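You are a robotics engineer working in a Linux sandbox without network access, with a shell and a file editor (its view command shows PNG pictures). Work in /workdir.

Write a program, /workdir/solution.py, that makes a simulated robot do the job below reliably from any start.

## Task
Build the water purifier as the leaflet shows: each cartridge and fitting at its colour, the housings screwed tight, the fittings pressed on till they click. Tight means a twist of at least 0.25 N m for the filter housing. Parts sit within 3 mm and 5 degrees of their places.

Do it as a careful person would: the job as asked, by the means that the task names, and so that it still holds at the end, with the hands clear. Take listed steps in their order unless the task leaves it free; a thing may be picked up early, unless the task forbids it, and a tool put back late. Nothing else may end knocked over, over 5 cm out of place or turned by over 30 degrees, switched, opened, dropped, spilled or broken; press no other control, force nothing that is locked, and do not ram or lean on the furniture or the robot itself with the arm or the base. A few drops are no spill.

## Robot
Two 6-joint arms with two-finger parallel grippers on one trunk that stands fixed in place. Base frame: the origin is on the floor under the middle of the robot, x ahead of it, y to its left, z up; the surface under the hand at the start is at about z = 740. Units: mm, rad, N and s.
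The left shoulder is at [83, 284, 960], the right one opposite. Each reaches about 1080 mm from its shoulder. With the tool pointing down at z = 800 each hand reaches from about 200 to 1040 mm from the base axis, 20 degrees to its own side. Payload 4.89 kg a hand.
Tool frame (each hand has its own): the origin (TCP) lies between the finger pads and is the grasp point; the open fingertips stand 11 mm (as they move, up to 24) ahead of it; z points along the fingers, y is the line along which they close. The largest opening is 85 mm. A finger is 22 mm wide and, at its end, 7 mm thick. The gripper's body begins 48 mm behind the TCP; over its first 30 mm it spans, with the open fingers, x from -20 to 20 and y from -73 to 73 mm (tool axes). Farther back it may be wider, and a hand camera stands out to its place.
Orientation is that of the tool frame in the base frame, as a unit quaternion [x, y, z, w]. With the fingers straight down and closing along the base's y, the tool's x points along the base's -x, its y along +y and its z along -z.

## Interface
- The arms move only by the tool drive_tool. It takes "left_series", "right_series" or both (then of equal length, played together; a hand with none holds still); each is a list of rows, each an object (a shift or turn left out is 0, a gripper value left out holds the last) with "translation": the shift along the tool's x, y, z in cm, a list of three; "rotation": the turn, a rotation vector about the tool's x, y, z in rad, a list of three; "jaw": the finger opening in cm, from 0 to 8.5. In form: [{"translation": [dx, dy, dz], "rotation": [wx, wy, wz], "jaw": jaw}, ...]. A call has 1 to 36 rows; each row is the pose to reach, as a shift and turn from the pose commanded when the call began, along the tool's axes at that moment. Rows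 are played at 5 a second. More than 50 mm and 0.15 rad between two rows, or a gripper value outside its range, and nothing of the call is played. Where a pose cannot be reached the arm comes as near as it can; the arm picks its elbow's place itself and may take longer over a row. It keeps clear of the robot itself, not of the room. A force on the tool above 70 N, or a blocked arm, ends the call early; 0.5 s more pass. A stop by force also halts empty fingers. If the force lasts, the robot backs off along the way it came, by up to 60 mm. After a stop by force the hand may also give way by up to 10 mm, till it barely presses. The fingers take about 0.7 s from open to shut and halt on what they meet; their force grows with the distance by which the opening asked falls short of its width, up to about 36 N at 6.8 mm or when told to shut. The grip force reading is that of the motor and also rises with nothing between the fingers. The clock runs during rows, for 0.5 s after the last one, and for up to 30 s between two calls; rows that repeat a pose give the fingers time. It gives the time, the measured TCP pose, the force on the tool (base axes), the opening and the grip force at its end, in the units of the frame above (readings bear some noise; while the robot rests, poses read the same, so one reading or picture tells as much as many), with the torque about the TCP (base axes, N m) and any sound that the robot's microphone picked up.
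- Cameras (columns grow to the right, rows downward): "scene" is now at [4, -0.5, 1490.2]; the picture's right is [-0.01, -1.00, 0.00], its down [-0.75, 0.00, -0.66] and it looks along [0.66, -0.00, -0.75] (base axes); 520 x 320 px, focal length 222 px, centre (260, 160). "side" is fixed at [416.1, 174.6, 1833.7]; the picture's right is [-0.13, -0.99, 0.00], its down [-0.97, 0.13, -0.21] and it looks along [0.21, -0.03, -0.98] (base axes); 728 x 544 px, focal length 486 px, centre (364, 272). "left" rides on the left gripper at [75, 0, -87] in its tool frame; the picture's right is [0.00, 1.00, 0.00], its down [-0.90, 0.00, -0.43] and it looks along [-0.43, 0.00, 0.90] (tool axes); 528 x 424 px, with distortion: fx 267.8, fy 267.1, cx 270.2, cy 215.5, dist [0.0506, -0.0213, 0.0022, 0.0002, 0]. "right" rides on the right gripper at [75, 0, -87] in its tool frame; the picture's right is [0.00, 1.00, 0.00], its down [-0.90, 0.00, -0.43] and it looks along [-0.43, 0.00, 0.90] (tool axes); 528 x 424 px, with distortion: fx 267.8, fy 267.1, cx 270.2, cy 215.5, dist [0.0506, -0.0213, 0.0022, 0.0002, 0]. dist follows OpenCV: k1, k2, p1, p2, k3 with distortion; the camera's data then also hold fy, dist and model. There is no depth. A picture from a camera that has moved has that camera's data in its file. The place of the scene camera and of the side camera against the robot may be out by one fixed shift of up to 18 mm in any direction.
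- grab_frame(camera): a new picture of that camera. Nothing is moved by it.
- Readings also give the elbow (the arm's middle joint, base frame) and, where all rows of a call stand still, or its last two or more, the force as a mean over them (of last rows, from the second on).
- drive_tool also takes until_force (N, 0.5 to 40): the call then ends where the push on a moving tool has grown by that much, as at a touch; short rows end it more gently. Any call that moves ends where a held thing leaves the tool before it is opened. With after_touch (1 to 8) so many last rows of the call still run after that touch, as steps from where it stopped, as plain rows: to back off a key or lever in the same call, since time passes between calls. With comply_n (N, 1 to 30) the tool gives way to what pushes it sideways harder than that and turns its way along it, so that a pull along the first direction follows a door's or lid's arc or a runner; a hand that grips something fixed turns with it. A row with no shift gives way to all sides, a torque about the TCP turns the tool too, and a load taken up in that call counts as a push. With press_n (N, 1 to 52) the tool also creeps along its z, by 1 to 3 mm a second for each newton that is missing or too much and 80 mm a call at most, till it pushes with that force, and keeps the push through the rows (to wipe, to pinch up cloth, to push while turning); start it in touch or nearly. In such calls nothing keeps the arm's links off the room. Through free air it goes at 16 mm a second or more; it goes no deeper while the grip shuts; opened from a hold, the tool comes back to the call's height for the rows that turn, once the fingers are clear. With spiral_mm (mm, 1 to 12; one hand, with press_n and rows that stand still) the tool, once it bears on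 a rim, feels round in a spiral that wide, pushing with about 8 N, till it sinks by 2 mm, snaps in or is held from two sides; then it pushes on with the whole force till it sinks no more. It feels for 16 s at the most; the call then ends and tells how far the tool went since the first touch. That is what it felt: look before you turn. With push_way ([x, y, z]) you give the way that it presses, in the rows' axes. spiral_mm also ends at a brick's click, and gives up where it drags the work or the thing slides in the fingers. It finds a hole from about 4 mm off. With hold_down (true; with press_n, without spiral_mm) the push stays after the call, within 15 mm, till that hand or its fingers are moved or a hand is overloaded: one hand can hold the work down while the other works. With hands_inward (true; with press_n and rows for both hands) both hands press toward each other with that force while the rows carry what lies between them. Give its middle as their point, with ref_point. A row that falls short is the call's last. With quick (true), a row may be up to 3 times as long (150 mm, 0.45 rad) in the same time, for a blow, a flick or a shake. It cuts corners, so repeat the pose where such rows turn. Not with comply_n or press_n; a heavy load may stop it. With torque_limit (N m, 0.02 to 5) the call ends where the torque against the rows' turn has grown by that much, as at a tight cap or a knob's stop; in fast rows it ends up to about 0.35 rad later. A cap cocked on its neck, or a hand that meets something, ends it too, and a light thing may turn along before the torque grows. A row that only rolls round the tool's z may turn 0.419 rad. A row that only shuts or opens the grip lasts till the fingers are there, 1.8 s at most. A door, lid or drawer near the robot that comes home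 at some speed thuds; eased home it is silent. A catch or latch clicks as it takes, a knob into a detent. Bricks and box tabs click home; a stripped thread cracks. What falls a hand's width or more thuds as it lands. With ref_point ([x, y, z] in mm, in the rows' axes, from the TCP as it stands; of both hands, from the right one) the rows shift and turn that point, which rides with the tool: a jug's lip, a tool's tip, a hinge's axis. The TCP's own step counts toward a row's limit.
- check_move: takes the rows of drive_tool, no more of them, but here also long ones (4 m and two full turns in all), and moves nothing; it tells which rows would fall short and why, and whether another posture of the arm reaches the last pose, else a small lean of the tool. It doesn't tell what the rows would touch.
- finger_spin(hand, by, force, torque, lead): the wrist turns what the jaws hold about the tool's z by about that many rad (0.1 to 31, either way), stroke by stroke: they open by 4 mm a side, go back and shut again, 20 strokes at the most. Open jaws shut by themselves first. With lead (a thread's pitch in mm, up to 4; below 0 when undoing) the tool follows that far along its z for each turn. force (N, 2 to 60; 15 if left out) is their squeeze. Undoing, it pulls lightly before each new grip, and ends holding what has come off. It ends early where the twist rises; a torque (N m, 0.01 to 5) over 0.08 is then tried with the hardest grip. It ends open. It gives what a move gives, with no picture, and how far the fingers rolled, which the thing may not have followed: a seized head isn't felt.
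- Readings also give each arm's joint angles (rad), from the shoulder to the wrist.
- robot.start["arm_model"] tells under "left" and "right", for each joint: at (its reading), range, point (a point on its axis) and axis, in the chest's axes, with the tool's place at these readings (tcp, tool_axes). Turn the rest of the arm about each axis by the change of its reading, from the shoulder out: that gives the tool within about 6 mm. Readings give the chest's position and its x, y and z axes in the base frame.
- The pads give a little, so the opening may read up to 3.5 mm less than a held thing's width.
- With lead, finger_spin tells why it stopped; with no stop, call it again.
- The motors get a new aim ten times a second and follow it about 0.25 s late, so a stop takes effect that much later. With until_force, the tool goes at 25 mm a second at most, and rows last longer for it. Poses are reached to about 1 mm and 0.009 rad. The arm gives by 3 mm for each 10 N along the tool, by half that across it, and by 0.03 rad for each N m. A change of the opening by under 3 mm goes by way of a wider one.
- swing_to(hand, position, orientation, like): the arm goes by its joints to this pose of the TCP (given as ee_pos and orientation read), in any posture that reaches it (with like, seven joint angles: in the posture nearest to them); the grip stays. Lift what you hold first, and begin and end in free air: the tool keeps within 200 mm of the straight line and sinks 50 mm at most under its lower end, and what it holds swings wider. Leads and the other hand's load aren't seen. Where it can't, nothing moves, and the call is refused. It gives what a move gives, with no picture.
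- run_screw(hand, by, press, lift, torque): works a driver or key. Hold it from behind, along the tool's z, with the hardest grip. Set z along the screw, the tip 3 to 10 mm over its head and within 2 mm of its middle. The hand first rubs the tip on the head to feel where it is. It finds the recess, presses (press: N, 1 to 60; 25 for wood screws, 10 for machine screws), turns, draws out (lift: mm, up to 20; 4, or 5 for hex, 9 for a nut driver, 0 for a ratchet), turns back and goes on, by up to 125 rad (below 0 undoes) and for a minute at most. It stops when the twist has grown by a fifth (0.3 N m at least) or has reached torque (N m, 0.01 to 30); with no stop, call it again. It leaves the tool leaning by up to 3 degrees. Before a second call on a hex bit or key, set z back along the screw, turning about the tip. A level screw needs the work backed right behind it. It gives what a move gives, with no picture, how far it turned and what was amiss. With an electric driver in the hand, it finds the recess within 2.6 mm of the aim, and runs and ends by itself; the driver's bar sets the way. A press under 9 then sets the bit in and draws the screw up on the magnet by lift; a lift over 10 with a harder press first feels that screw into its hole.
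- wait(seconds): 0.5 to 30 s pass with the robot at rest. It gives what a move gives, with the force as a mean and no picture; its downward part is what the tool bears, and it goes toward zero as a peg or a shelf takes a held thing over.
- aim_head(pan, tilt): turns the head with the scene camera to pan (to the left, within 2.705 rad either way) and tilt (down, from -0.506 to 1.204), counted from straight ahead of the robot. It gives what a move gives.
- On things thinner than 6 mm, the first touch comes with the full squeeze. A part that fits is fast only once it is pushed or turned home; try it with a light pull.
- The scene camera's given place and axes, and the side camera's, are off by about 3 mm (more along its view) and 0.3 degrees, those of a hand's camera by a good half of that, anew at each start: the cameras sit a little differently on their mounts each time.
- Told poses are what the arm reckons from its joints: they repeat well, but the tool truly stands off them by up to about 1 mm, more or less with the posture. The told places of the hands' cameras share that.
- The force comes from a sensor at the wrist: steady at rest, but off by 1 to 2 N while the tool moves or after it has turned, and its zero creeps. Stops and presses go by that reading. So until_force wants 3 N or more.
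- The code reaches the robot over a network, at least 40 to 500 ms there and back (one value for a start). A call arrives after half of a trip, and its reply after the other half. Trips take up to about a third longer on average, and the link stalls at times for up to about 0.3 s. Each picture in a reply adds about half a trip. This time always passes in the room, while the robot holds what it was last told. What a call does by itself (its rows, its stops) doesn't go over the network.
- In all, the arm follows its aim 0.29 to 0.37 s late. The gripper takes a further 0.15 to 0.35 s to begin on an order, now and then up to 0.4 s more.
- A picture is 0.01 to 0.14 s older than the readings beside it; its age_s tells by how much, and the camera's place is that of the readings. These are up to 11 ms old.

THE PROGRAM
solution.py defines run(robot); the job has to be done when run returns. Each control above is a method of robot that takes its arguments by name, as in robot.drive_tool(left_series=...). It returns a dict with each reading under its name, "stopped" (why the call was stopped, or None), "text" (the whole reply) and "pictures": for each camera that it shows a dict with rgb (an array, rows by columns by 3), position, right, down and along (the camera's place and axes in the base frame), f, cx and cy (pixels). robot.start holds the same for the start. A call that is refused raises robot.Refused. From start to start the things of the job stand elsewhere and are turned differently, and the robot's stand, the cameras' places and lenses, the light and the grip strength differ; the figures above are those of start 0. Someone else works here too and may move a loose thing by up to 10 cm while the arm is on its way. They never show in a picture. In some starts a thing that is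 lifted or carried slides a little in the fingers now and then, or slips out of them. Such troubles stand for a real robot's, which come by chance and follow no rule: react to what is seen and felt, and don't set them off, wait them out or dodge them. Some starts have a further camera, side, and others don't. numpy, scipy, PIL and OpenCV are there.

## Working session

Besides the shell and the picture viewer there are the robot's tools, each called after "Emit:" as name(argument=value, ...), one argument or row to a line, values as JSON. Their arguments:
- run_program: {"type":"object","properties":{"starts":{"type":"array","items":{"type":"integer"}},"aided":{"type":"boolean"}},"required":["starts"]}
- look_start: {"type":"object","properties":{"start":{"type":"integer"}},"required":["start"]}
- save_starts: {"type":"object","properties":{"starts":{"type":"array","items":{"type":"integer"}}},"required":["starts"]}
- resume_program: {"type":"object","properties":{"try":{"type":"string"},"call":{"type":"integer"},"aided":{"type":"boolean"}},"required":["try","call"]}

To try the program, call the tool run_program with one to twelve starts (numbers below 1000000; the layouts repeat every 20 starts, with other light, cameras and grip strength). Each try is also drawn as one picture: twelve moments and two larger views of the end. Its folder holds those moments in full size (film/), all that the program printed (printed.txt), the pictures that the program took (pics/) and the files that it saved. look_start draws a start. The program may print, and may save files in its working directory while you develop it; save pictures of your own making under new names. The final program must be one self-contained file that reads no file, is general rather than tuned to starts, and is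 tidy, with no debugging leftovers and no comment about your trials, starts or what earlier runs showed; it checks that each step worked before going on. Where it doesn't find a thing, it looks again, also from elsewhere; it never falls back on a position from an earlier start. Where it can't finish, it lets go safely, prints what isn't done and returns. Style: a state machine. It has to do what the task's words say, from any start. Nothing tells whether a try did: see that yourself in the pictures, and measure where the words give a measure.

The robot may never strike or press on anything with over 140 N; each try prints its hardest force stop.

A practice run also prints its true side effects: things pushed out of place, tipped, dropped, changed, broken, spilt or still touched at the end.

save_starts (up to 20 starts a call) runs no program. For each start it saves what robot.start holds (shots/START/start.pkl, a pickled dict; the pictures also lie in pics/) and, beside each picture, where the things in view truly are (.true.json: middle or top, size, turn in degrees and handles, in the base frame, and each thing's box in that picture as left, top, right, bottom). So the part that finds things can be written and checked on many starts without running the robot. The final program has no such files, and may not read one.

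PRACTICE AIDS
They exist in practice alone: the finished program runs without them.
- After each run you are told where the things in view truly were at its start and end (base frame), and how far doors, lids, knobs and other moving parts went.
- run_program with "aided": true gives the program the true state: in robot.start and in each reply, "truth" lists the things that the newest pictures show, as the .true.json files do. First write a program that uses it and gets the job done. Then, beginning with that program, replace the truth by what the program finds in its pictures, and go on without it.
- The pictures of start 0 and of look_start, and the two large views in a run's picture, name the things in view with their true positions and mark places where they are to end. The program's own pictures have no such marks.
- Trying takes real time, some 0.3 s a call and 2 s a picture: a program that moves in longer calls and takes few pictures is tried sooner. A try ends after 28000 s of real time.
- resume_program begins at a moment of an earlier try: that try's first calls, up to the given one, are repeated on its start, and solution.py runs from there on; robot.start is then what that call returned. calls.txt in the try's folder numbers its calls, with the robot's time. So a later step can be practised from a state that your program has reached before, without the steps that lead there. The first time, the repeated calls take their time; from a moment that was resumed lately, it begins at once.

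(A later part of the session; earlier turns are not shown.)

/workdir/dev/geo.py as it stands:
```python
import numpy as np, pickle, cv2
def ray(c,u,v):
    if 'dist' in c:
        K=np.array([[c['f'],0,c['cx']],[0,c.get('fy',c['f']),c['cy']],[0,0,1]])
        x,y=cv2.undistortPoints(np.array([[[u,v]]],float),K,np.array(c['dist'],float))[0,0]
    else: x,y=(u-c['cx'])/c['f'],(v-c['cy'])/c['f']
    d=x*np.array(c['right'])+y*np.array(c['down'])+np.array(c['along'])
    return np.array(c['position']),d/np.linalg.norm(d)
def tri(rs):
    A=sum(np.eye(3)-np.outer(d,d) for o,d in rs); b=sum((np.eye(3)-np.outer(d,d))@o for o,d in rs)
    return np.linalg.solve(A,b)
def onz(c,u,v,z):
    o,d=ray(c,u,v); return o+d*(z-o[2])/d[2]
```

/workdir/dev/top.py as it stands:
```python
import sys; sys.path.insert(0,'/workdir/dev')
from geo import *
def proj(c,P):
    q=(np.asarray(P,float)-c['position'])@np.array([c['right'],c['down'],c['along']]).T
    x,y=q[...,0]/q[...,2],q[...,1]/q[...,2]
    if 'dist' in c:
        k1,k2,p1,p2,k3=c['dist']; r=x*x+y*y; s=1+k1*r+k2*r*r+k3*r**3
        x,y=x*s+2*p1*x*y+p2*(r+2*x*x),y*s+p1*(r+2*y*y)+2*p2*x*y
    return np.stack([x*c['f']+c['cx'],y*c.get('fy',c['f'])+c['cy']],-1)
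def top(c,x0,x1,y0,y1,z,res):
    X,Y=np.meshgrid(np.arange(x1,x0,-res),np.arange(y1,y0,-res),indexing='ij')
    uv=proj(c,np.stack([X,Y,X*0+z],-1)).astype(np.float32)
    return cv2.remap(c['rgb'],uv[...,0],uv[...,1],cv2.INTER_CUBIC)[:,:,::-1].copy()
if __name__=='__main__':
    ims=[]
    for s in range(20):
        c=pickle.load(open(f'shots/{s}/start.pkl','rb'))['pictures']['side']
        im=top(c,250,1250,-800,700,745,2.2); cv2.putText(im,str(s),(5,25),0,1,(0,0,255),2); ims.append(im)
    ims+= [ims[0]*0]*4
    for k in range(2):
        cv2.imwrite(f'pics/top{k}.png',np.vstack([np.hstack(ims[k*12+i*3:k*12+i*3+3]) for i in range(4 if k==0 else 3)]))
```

View /workdir/pics/a.png

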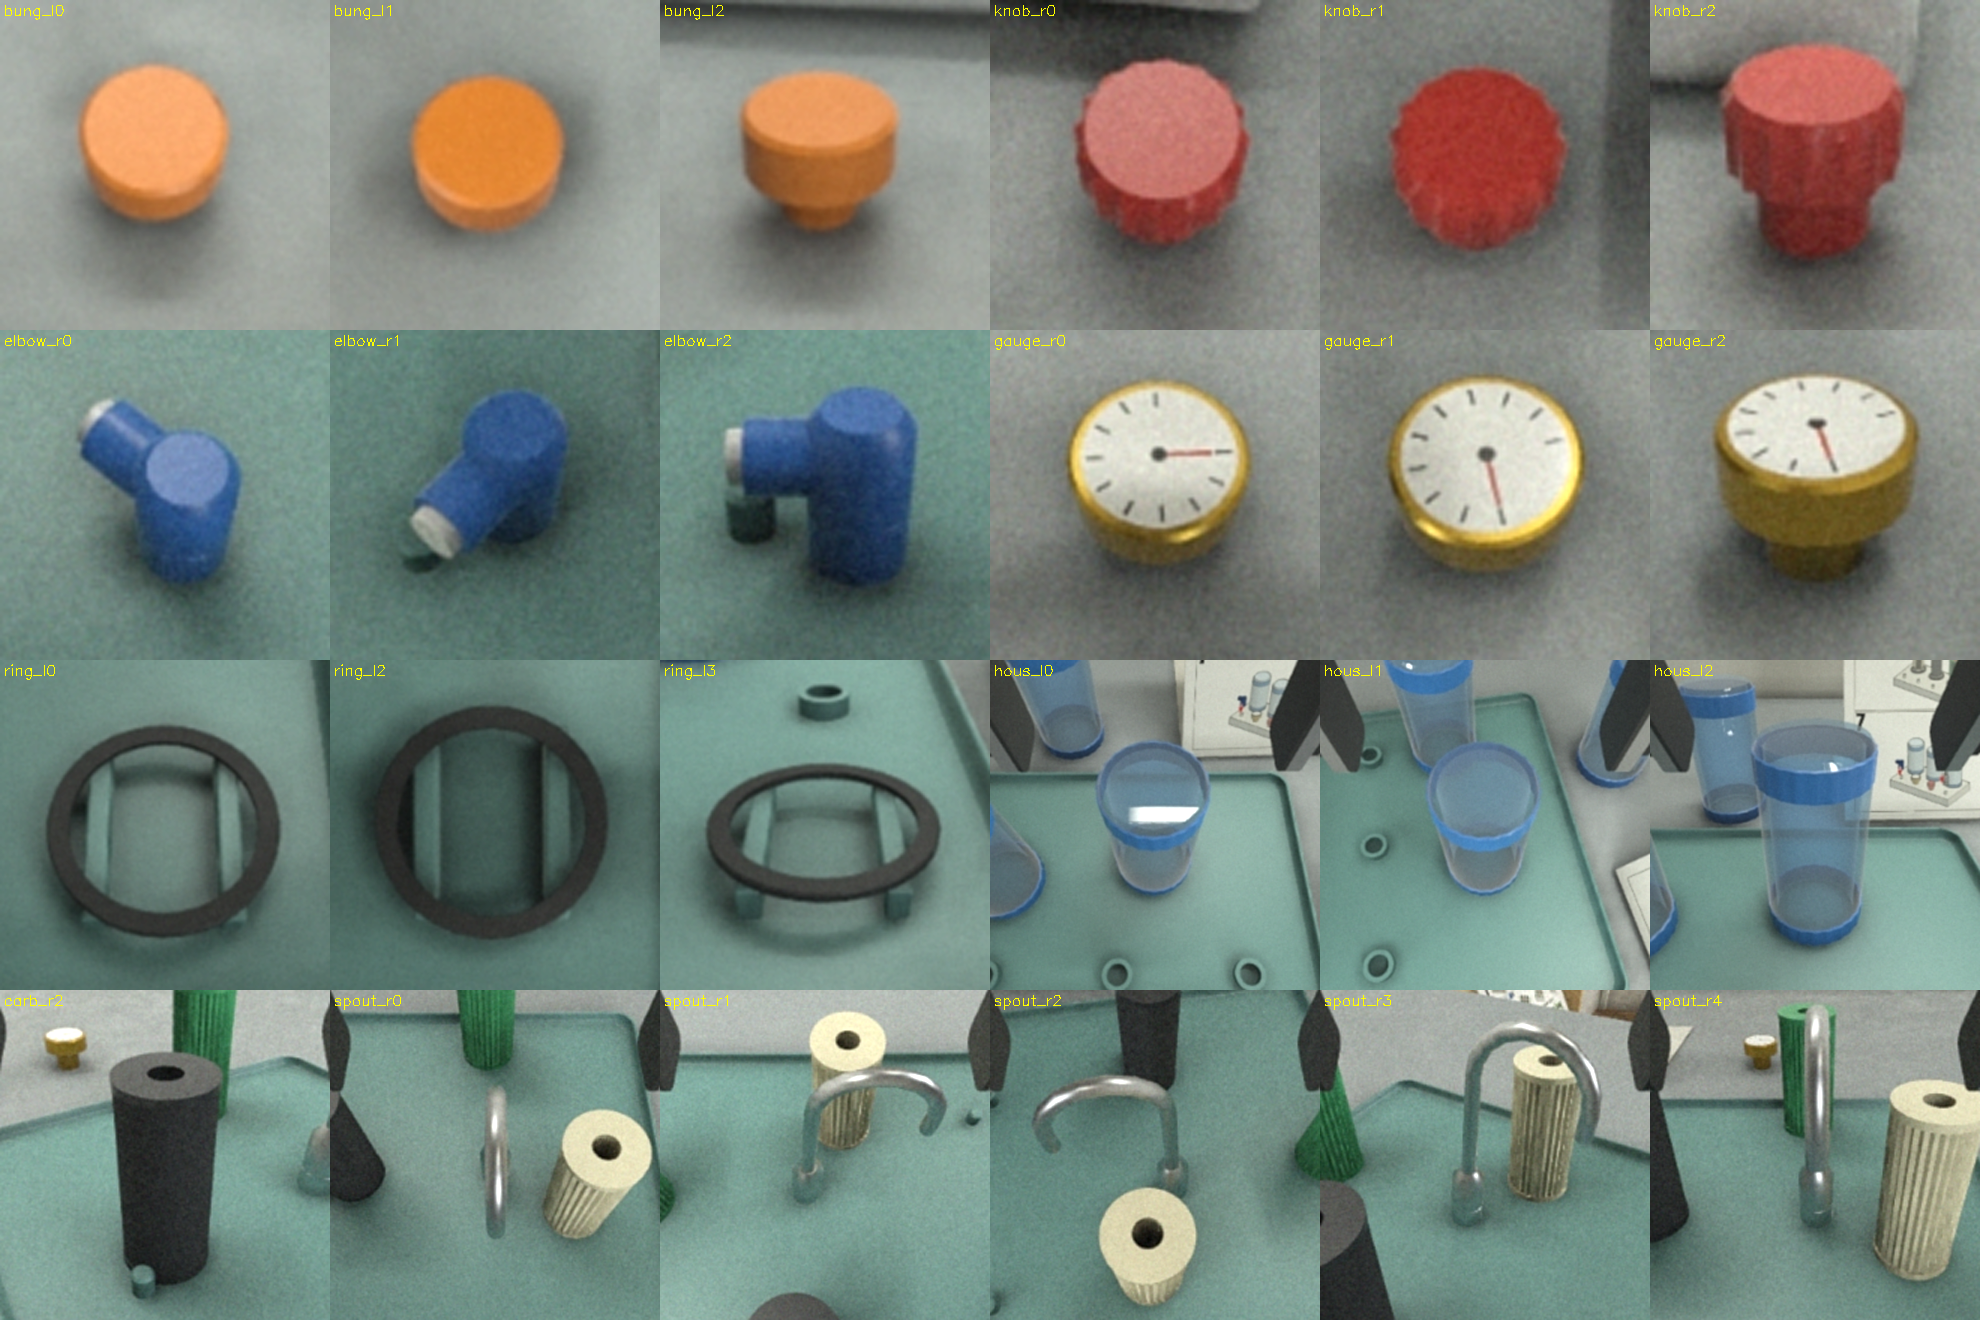

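View /workdir/pics/b.png

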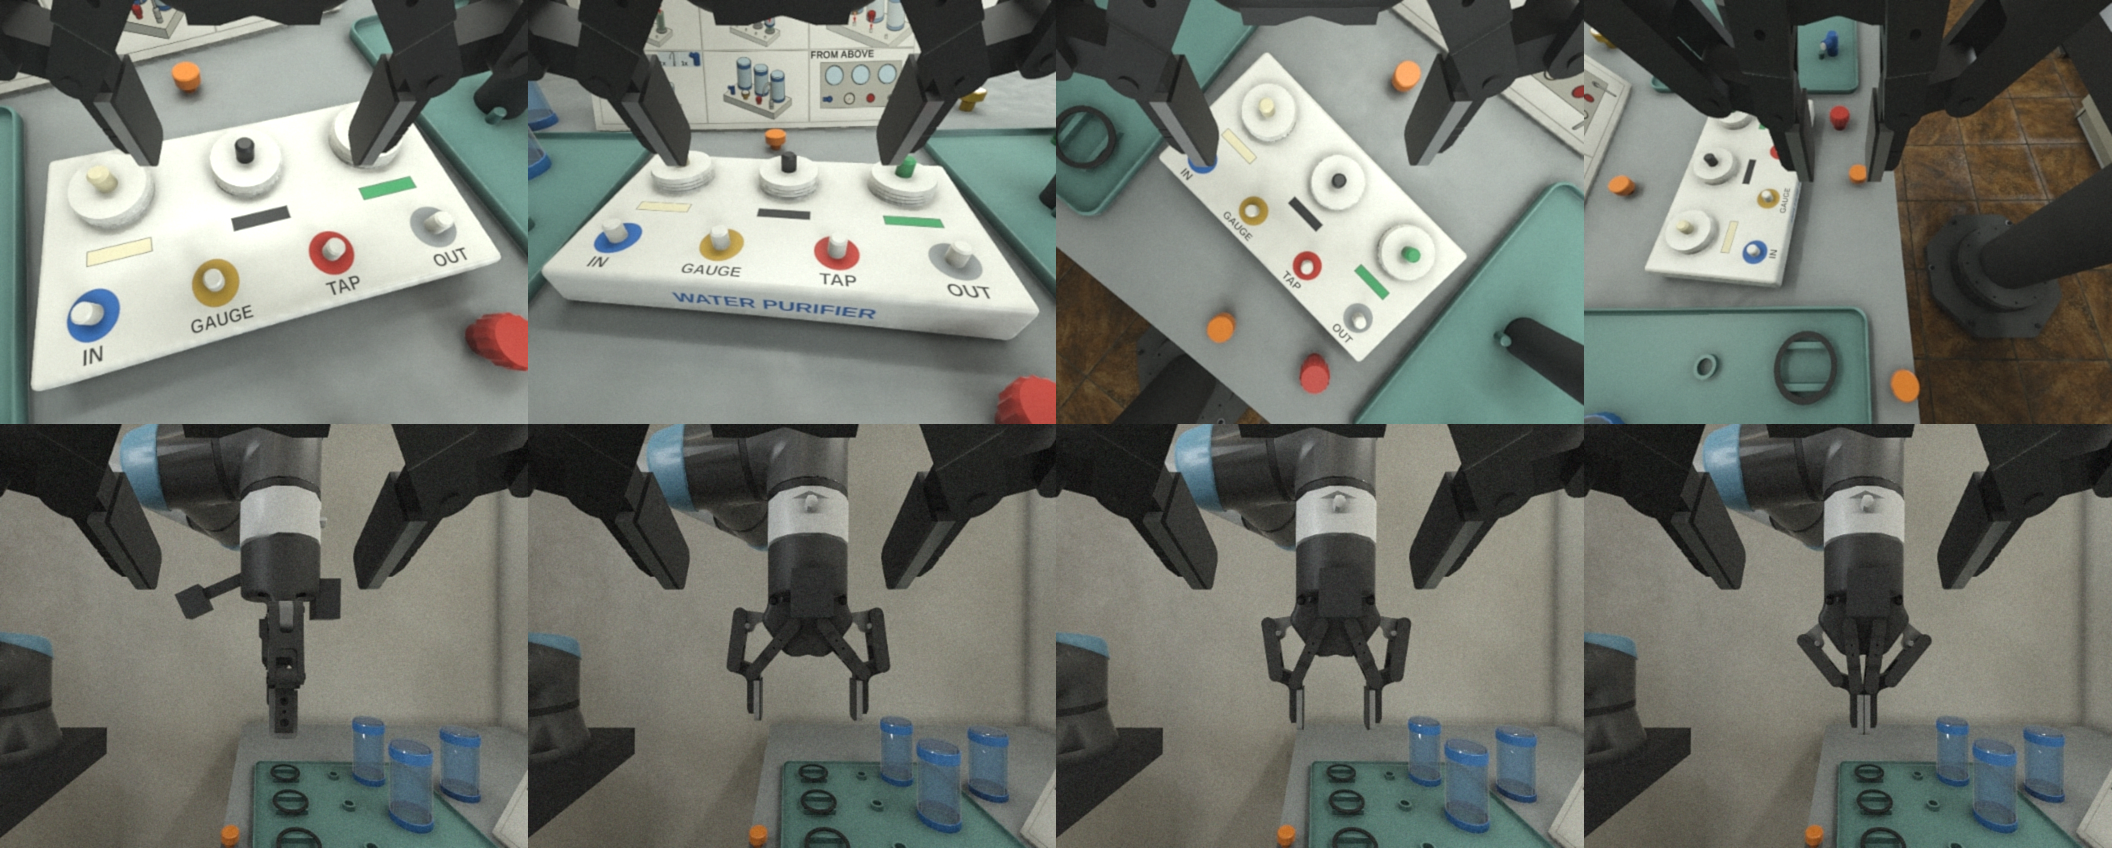

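```bash
cd /workdir; python3 -c "
import sys; sys.path.insert(0,'dev')
from top import *
from scipy.spatial.transform import Rotation as Rot
R=Rot.from_euler('z',-96,degrees=True).as_matrix()
ims=[]
for n,z in (('base_l3',770),('base_l6',770)):
    c=pickle.load(open(f'runs/003_start0/{n}.pkl','rb'))
    V,U=np.meshgrid(np.arange(75,-75,-.25),np.arange(-135,135,.25),indexing='ij')
    P=np.stack([U,V,U*0],-1)@R.T+[670,44,z]
    uv=proj(c,P).astype(np.float32)
    im=cv2.remap(c['rgb'],uv[...,0],uv[...,1],cv2.INTER_CUBIC)[:,:,::-1].copy()
    for u in range(-130,131,10):
        for v in range(-70,71,10):
            cv2.circle(im,((u+135)*4,(75-v)*4),2 if u%50==0 and v%50==0 else 1,(255,0,255),-1)
    ims.append(im)
cv2.imwrite('pics/a.png',np.vstack(ims))
import glob
for f in sorted(glob.glob('runs/003_start0/[bhg]*.pkl')):
    c=pickle.load(open(f,'rb')); h='left' if '_l' in f else 'right'
    Rt=Rot.from_quat(c['last'][h+'_orientation']).as_matrix()
    print(f[-12:],np.round(Rt.T@(c['position']-c['last'][h+'_ee_pos']),1),np.round(Rt.T@c['along'],4),np.round(Rt.T@c['right'],4),np.percentile(c['rgb'],99,axis=(0,1)))
for s in range(20):
    d=pickle.load(open(f'shots/{s}/start.pkl','rb'));c=d['pictures']['left']
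    Rt=Rot.from_quat(d['left_orientation']).as_matrix()
    print(s,np.round(Rt.T@(c['position']-d['left_ee_pos']),1),np.round(Rt.T@c['along'],4),np.round(Rt.T@c['right'],4),c['f'],c['fy'],c['cx'],c['cy'],c['dist'],c['rgb'].shape,d['pictures']['scene']['rgb'].shape)
"
```

```text
/base_l0.pkl [ 75.5   0.4 -87.3] [-4.305e-01 -6.000e-04  9.025e-01] [0.0021 1.     0.0017] [185. 188. 180.]
/base_l1.pkl [ 75.1   0.5 -87.5] [-4.286e-01  2.000e-04  9.036e-01] [0.0029 1.     0.0011] [182. 184. 175.]
/base_l2.pkl [ 74.6   0.3 -87.2] [-4.304e-01 -8.000e-04  9.026e-01] [5.0e-04 1.0e+00 1.3e-03] [185. 186. 176.]
/base_l3.pkl [ 75.5   0.6 -87.1] [-4.310e-01 -6.000e-04  9.024e-01] [0.e+00 1.e+00 7.e-04] [194. 196. 185.]
/base_l4.pkl [ 75.4  -0.8 -87.6] [-4.297e-01  6.000e-04  9.030e-01] [0.0016 1.0001 0.    ] [193. 196. 187.]
/base_l5.pkl [ 75.7   0.1 -87.5] [-0.4318  0.      0.9019] [7.e-04 1.e+00 2.e-04] [201. 204. 194.]
/base_l6.pkl [ 75.4   0.2 -87.7] [-4.295e-01  6.000e-04  9.031e-01] [ 6.e-04  1.e+00 -3.e-04] [189. 192. 182.]
/base_r0.pkl [ 75.8  -0.4 -86.8] [-4.318e-01  7.000e-04  9.020e-01] [2.8e-03 1.0e+00 5.0e-04] [175. 176. 168.]
/base_r1.pkl [ 75.3   0.6 -86.7] [-0.4296  0.      0.903 ] [1.e-03 1.e+00 3.e-04] [160. 160. 152.]
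/base_r2.pkl [ 75.5   0.1 -86.8] [-0.4306  0.0017  0.9025] [ 2.1e-03  1.0e+00 -9.0e-04] [182. 183. 174.]
/base_r3.pkl [ 75.2  -0.7 -87. ] [-0.4301  0.0017  0.9029] [ 2.400e-03  9.999e-01 -8.000e-04] [164. 164. 155.]
/base_r4.pkl [ 74.8  -0.4 -86.6] [-0.4307  0.0011  0.9025] [0.0025 1.0001 0.    ] [160. 159. 149.]
/base_r5.pkl [ 75.7   0.  -86.7] [-0.4305  0.0012  0.9026] [ 1.4e-03  1.0e+00 -5.0e-04] [166. 166. 158.]
/bung_l0.pkl [ 75.5   0.4 -87.3] [-0.4301 -0.      0.9027] [1.7e-03 1.0e+00 9.0e-04] [185. 188. 177.]
/bung_l1.pkl [ 74.8   0.5 -87.7] [-4.290e-01 -3.000e-04  9.033e-01] [0.0023 1.     0.0013] [204. 207. 197.]
/bung_l2.pkl [ 75.5   0.3 -87.6] [-0.4299  0.0024  0.9029] [ 0.0021  1.     -0.0017] [185. 187. 177.]
gauge_r0.pkl [ 75.6  -0.2 -86.7] [-4.312e-01  8.000e-04  9.022e-01] [2.2e-03 1.0e+00 2.0e-04] [157. 156. 144.]
gauge_r1.pkl [ 74.7   0.9 -86.9] [-4.299e-01 -9.000e-04  9.028e-01] [0.0026 1.     0.0022] [160. 159. 146.]
gauge_r2.pkl [ 75.1   0.6 -86.9] [-4.293e-01 -8.000e-04  9.032e-01] [0.0014 1.     0.0015] [161. 160. 147.]
t0/grip0.pkl [ 75.7   0.7 -86.7] [-4.310e-01  9.000e-04  9.024e-01] [ 1.1e-03  1.0e+00 -4.0e-04] [132. 133. 131.]
t0/grip1.pkl [ 75.5   0.5 -86.8] [-0.4292  0.0022  0.9032] [ 8.0e-04  1.0e+00 -2.1e-03] [127. 129. 126.]
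t0/grip2.pkl [ 75.5   0.5 -86.9] [-0.4292  0.0022  0.9032] [ 8.0e-04  1.0e+00 -2.1e-03] [138. 140. 138.]
t0/grip3.pkl [ 75.5   0.6 -86.9] [-0.4292  0.0022  0.9032] [ 8.0e-04  1.0e+00 -2.1e-03] [128. 130. 128.]
t0/grip4.pkl [ 75.5   0.5 -86.9] [-0.4292  0.0022  0.9032] [ 8.0e-04  1.0e+00 -2.1e-03] [132. 134. 132.]
/hous_l0.pkl [ 75.4   0.4 -87.6] [-0.4306  0.0012  0.9025] [ 2.1e-03  1.0e+00 -2.0e-04] [191. 193. 183.]
/hous_l1.pkl [ 74.8   1.  -87.2] [-4.288e-01 -6.000e-04  9.034e-01] [8.e-04 1.e+00 1.e-03] [176. 178. 168.]
/hous_l2.pkl [ 75.5   0.3 -87.8] [-0.4304  0.0023  0.9027] [ 0.0017  1.     -0.0017] [174. 176. 165.]
0 [ 75.7   0.1 -87.5] [-0.4311  0.0011  0.9023] [0.0025 1.     0.    ] 267.8 267.1 270.2 215.5 [ 0.0506 -0.0213  0.0022  0.0002  0.    ] (424, 528, 3) (320, 520, 3)
1 [ 74.2  -0.5 -87.5] [-0.4305 -0.0011  0.9025] [-0.      1.      0.0012] 267.8 267.1 270.2 215.5 [ 0.0506 -0.0213  0.0022  0.0002  0.    ] (424, 528, 3) (320, 520, 3)
2 [ 74.2  -0.6 -87.4] [-4.317e-01  9.000e-04  9.020e-01] [ 1.e-04  1.e+00 -1.e-03] 267.8 267.1 270.2 215.5 [ 0.0506 -0.0213  0.0022  0.0002  0.    ] (424, 528, 3) (320, 520, 3)
3 [ 75.7   0.5 -87.5] [-4.315e-01 -7.000e-04  9.021e-01] [-5.e-04  1.e+00  6.e-04] 267.8 267.1 270.2 215.5 [ 0.0506 -0.0213  0.0022  0.0002  0.    ] (424, 528, 3) (320, 520, 3)
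4 [ 74.4   0.5 -87.6] [-4.292e-01 -4.000e-04  9.033e-01] [-9.e-04  1.e+00  0.e+00] 267.8 267.1 270.2 215.5 [ 0.0506 -0.0213  0.0022  0.0002  0.    ] (424, 528, 3) (320, 520, 3)
5 [ 75.6   1.  -87.5] [-0.4307 -0.0014  0.9025] [-6.0e-04  1.0e+00  1.3e-03] 267.8 267.1 270.2 215.5 [ 0.0506 -0.0213  0.0022  0.0002  0.    ] (424, 528, 3) (320, 520, 3)
6 [ 74.8   0.8 -87.5] [-0.4311 -0.0017  0.9023] [3.e-04 1.e+00 2.e-03] 267.8 267.1 270.2 215.5 [ 0.0506 -0.0213  0.0022  0.0002  0.    ] (424, 528, 3) (320, 520, 3)
7 [ 74.9  -0.5 -87.5] [-4.315e-01 -2.000e-04  9.021e-01] [-3.e-04  1.e+00 -0.e+00] 267.8 267.1 270.2 215.5 [ 0.0506 -0.0213  0.0022  0.0002  0.    ] (424, 528, 3) (320, 520, 3)
8 [ 75.1  -0.7 -87.5] [-0.4288  0.001   0.9034] [ 1.1e-03  1.0e+00 -6.0e-04] 267.8 267.1 270.2 215.5 [ 0.0506 -0.0213  0.0022  0.0002  0.    ] (424, 528, 3) (320, 520, 3)
9 [ 75.9  -0.6 -87.5] [-4.304e-01  5.000e-04  9.027e-01] [ 1.e-04  1.e+00 -5.e-04] 267.8 267.1 270.2 215.5 [ 0.0506 -0.0213  0.0022  0.0002  0.    ] (424, 528, 3) (320, 520, 3)
10 [ 75.1  -0.7 -87.8] [-4.312e-01  4.000e-04  9.022e-01] [-4.e-04  1.e+00 -6.e-04] 267.8 267.1 270.2 215.5 [ 0.0506 -0.0213  0.0022  0.0002  0.    ] (424, 528, 3) (320, 520, 3)
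11 [ 75.   -0.5 -87.7] [-4.288e-01  1.000e-04  9.034e-01] [4.e-04 1.e+00 1.e-04] 267.8 267.1 270.2 215.5 [ 0.0506 -0.0213  0.0022  0.0002  0.    ] (424, 528, 3) (320, 520, 3)
12 [ 75.3  -0.4 -87.5] [-4.295e-01 -3.000e-04  9.031e-01] [-1.1e-03  1.0e+00 -2.0e-04] 267.8 267.1 270.2 215.5 [ 0.0506 -0.0213  0.0022  0.0002  0.    ] (424, 528, 3) (320, 520, 3)
13 [ 74.5   0.4 -87.3] [-4.290e-01 -1.000e-04  9.033e-01] [-6.e-04  1.e+00 -2.e-04] 267.8 267.1 270.2 215.5 [ 0.0506 -0.0213  0.0022  0.0002  0.    ] (424, 528, 3) (320, 520, 3)
14 [ 74.2   0.5 -87.6] [-0.4303 -0.0011  0.9027] [-8.e-04  1.e+00  8.e-04] 267.8 267.1 270.2 215.5 [ 0.0506 -0.0213  0.0022  0.0002  0.    ] (424, 528, 3) (320, 520, 3)
15 [ 74.8  -0.5 -87.4] [-4.312e-01 -4.000e-04  9.022e-01] [-4.e-04  1.e+00  2.e-04] 267.8 267.1 270.2 215.5 [ 0.0506 -0.0213  0.0022  0.0002  0.    ] (424, 528, 3) (320, 520, 3)
16 [ 74.8  -0.8 -87.4] [-4.306e-01 -2.000e-04  9.025e-01] [6.e-04 1.e+00 5.e-04] 267.8 267.1 270.2 215.5 [ 0.0506 -0.0213  0.0022  0.0002  0.    ] (424, 528, 3) (320, 520, 3)
17 [ 75.5  -0.3 -87.3] [-0.4287 -0.001   0.9034] [-3.e-04  1.e+00  1.e-03] 267.8 267.1 270.2 215.5 [ 0.0506 -0.0213  0.0022  0.0002  0.    ] (424, 528, 3) (320, 520, 3)
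18 [ 75.7  -0.4 -87.5] [-4.303e-01  3.000e-04  9.027e-01] [ 6.e-04  1.e+00 -1.e-04] 267.8 267.1 270.2 215.5 [ 0.0506 -0.0213  0.0022  0.0002  0.    ] (424, 528, 3) (320, 520, 3)
19 [ 74.4  -0.3 -87.6] [-0.4292  0.0012  0.9032] [ 2.3e-03  1.0e+00 -1.0e-04] 267.8 267.1 270.2 215.5 [ 0.0506 -0.0213  0.0022  0.0002  0.    ] (424, 528, 3) (320, 520, 3)
```

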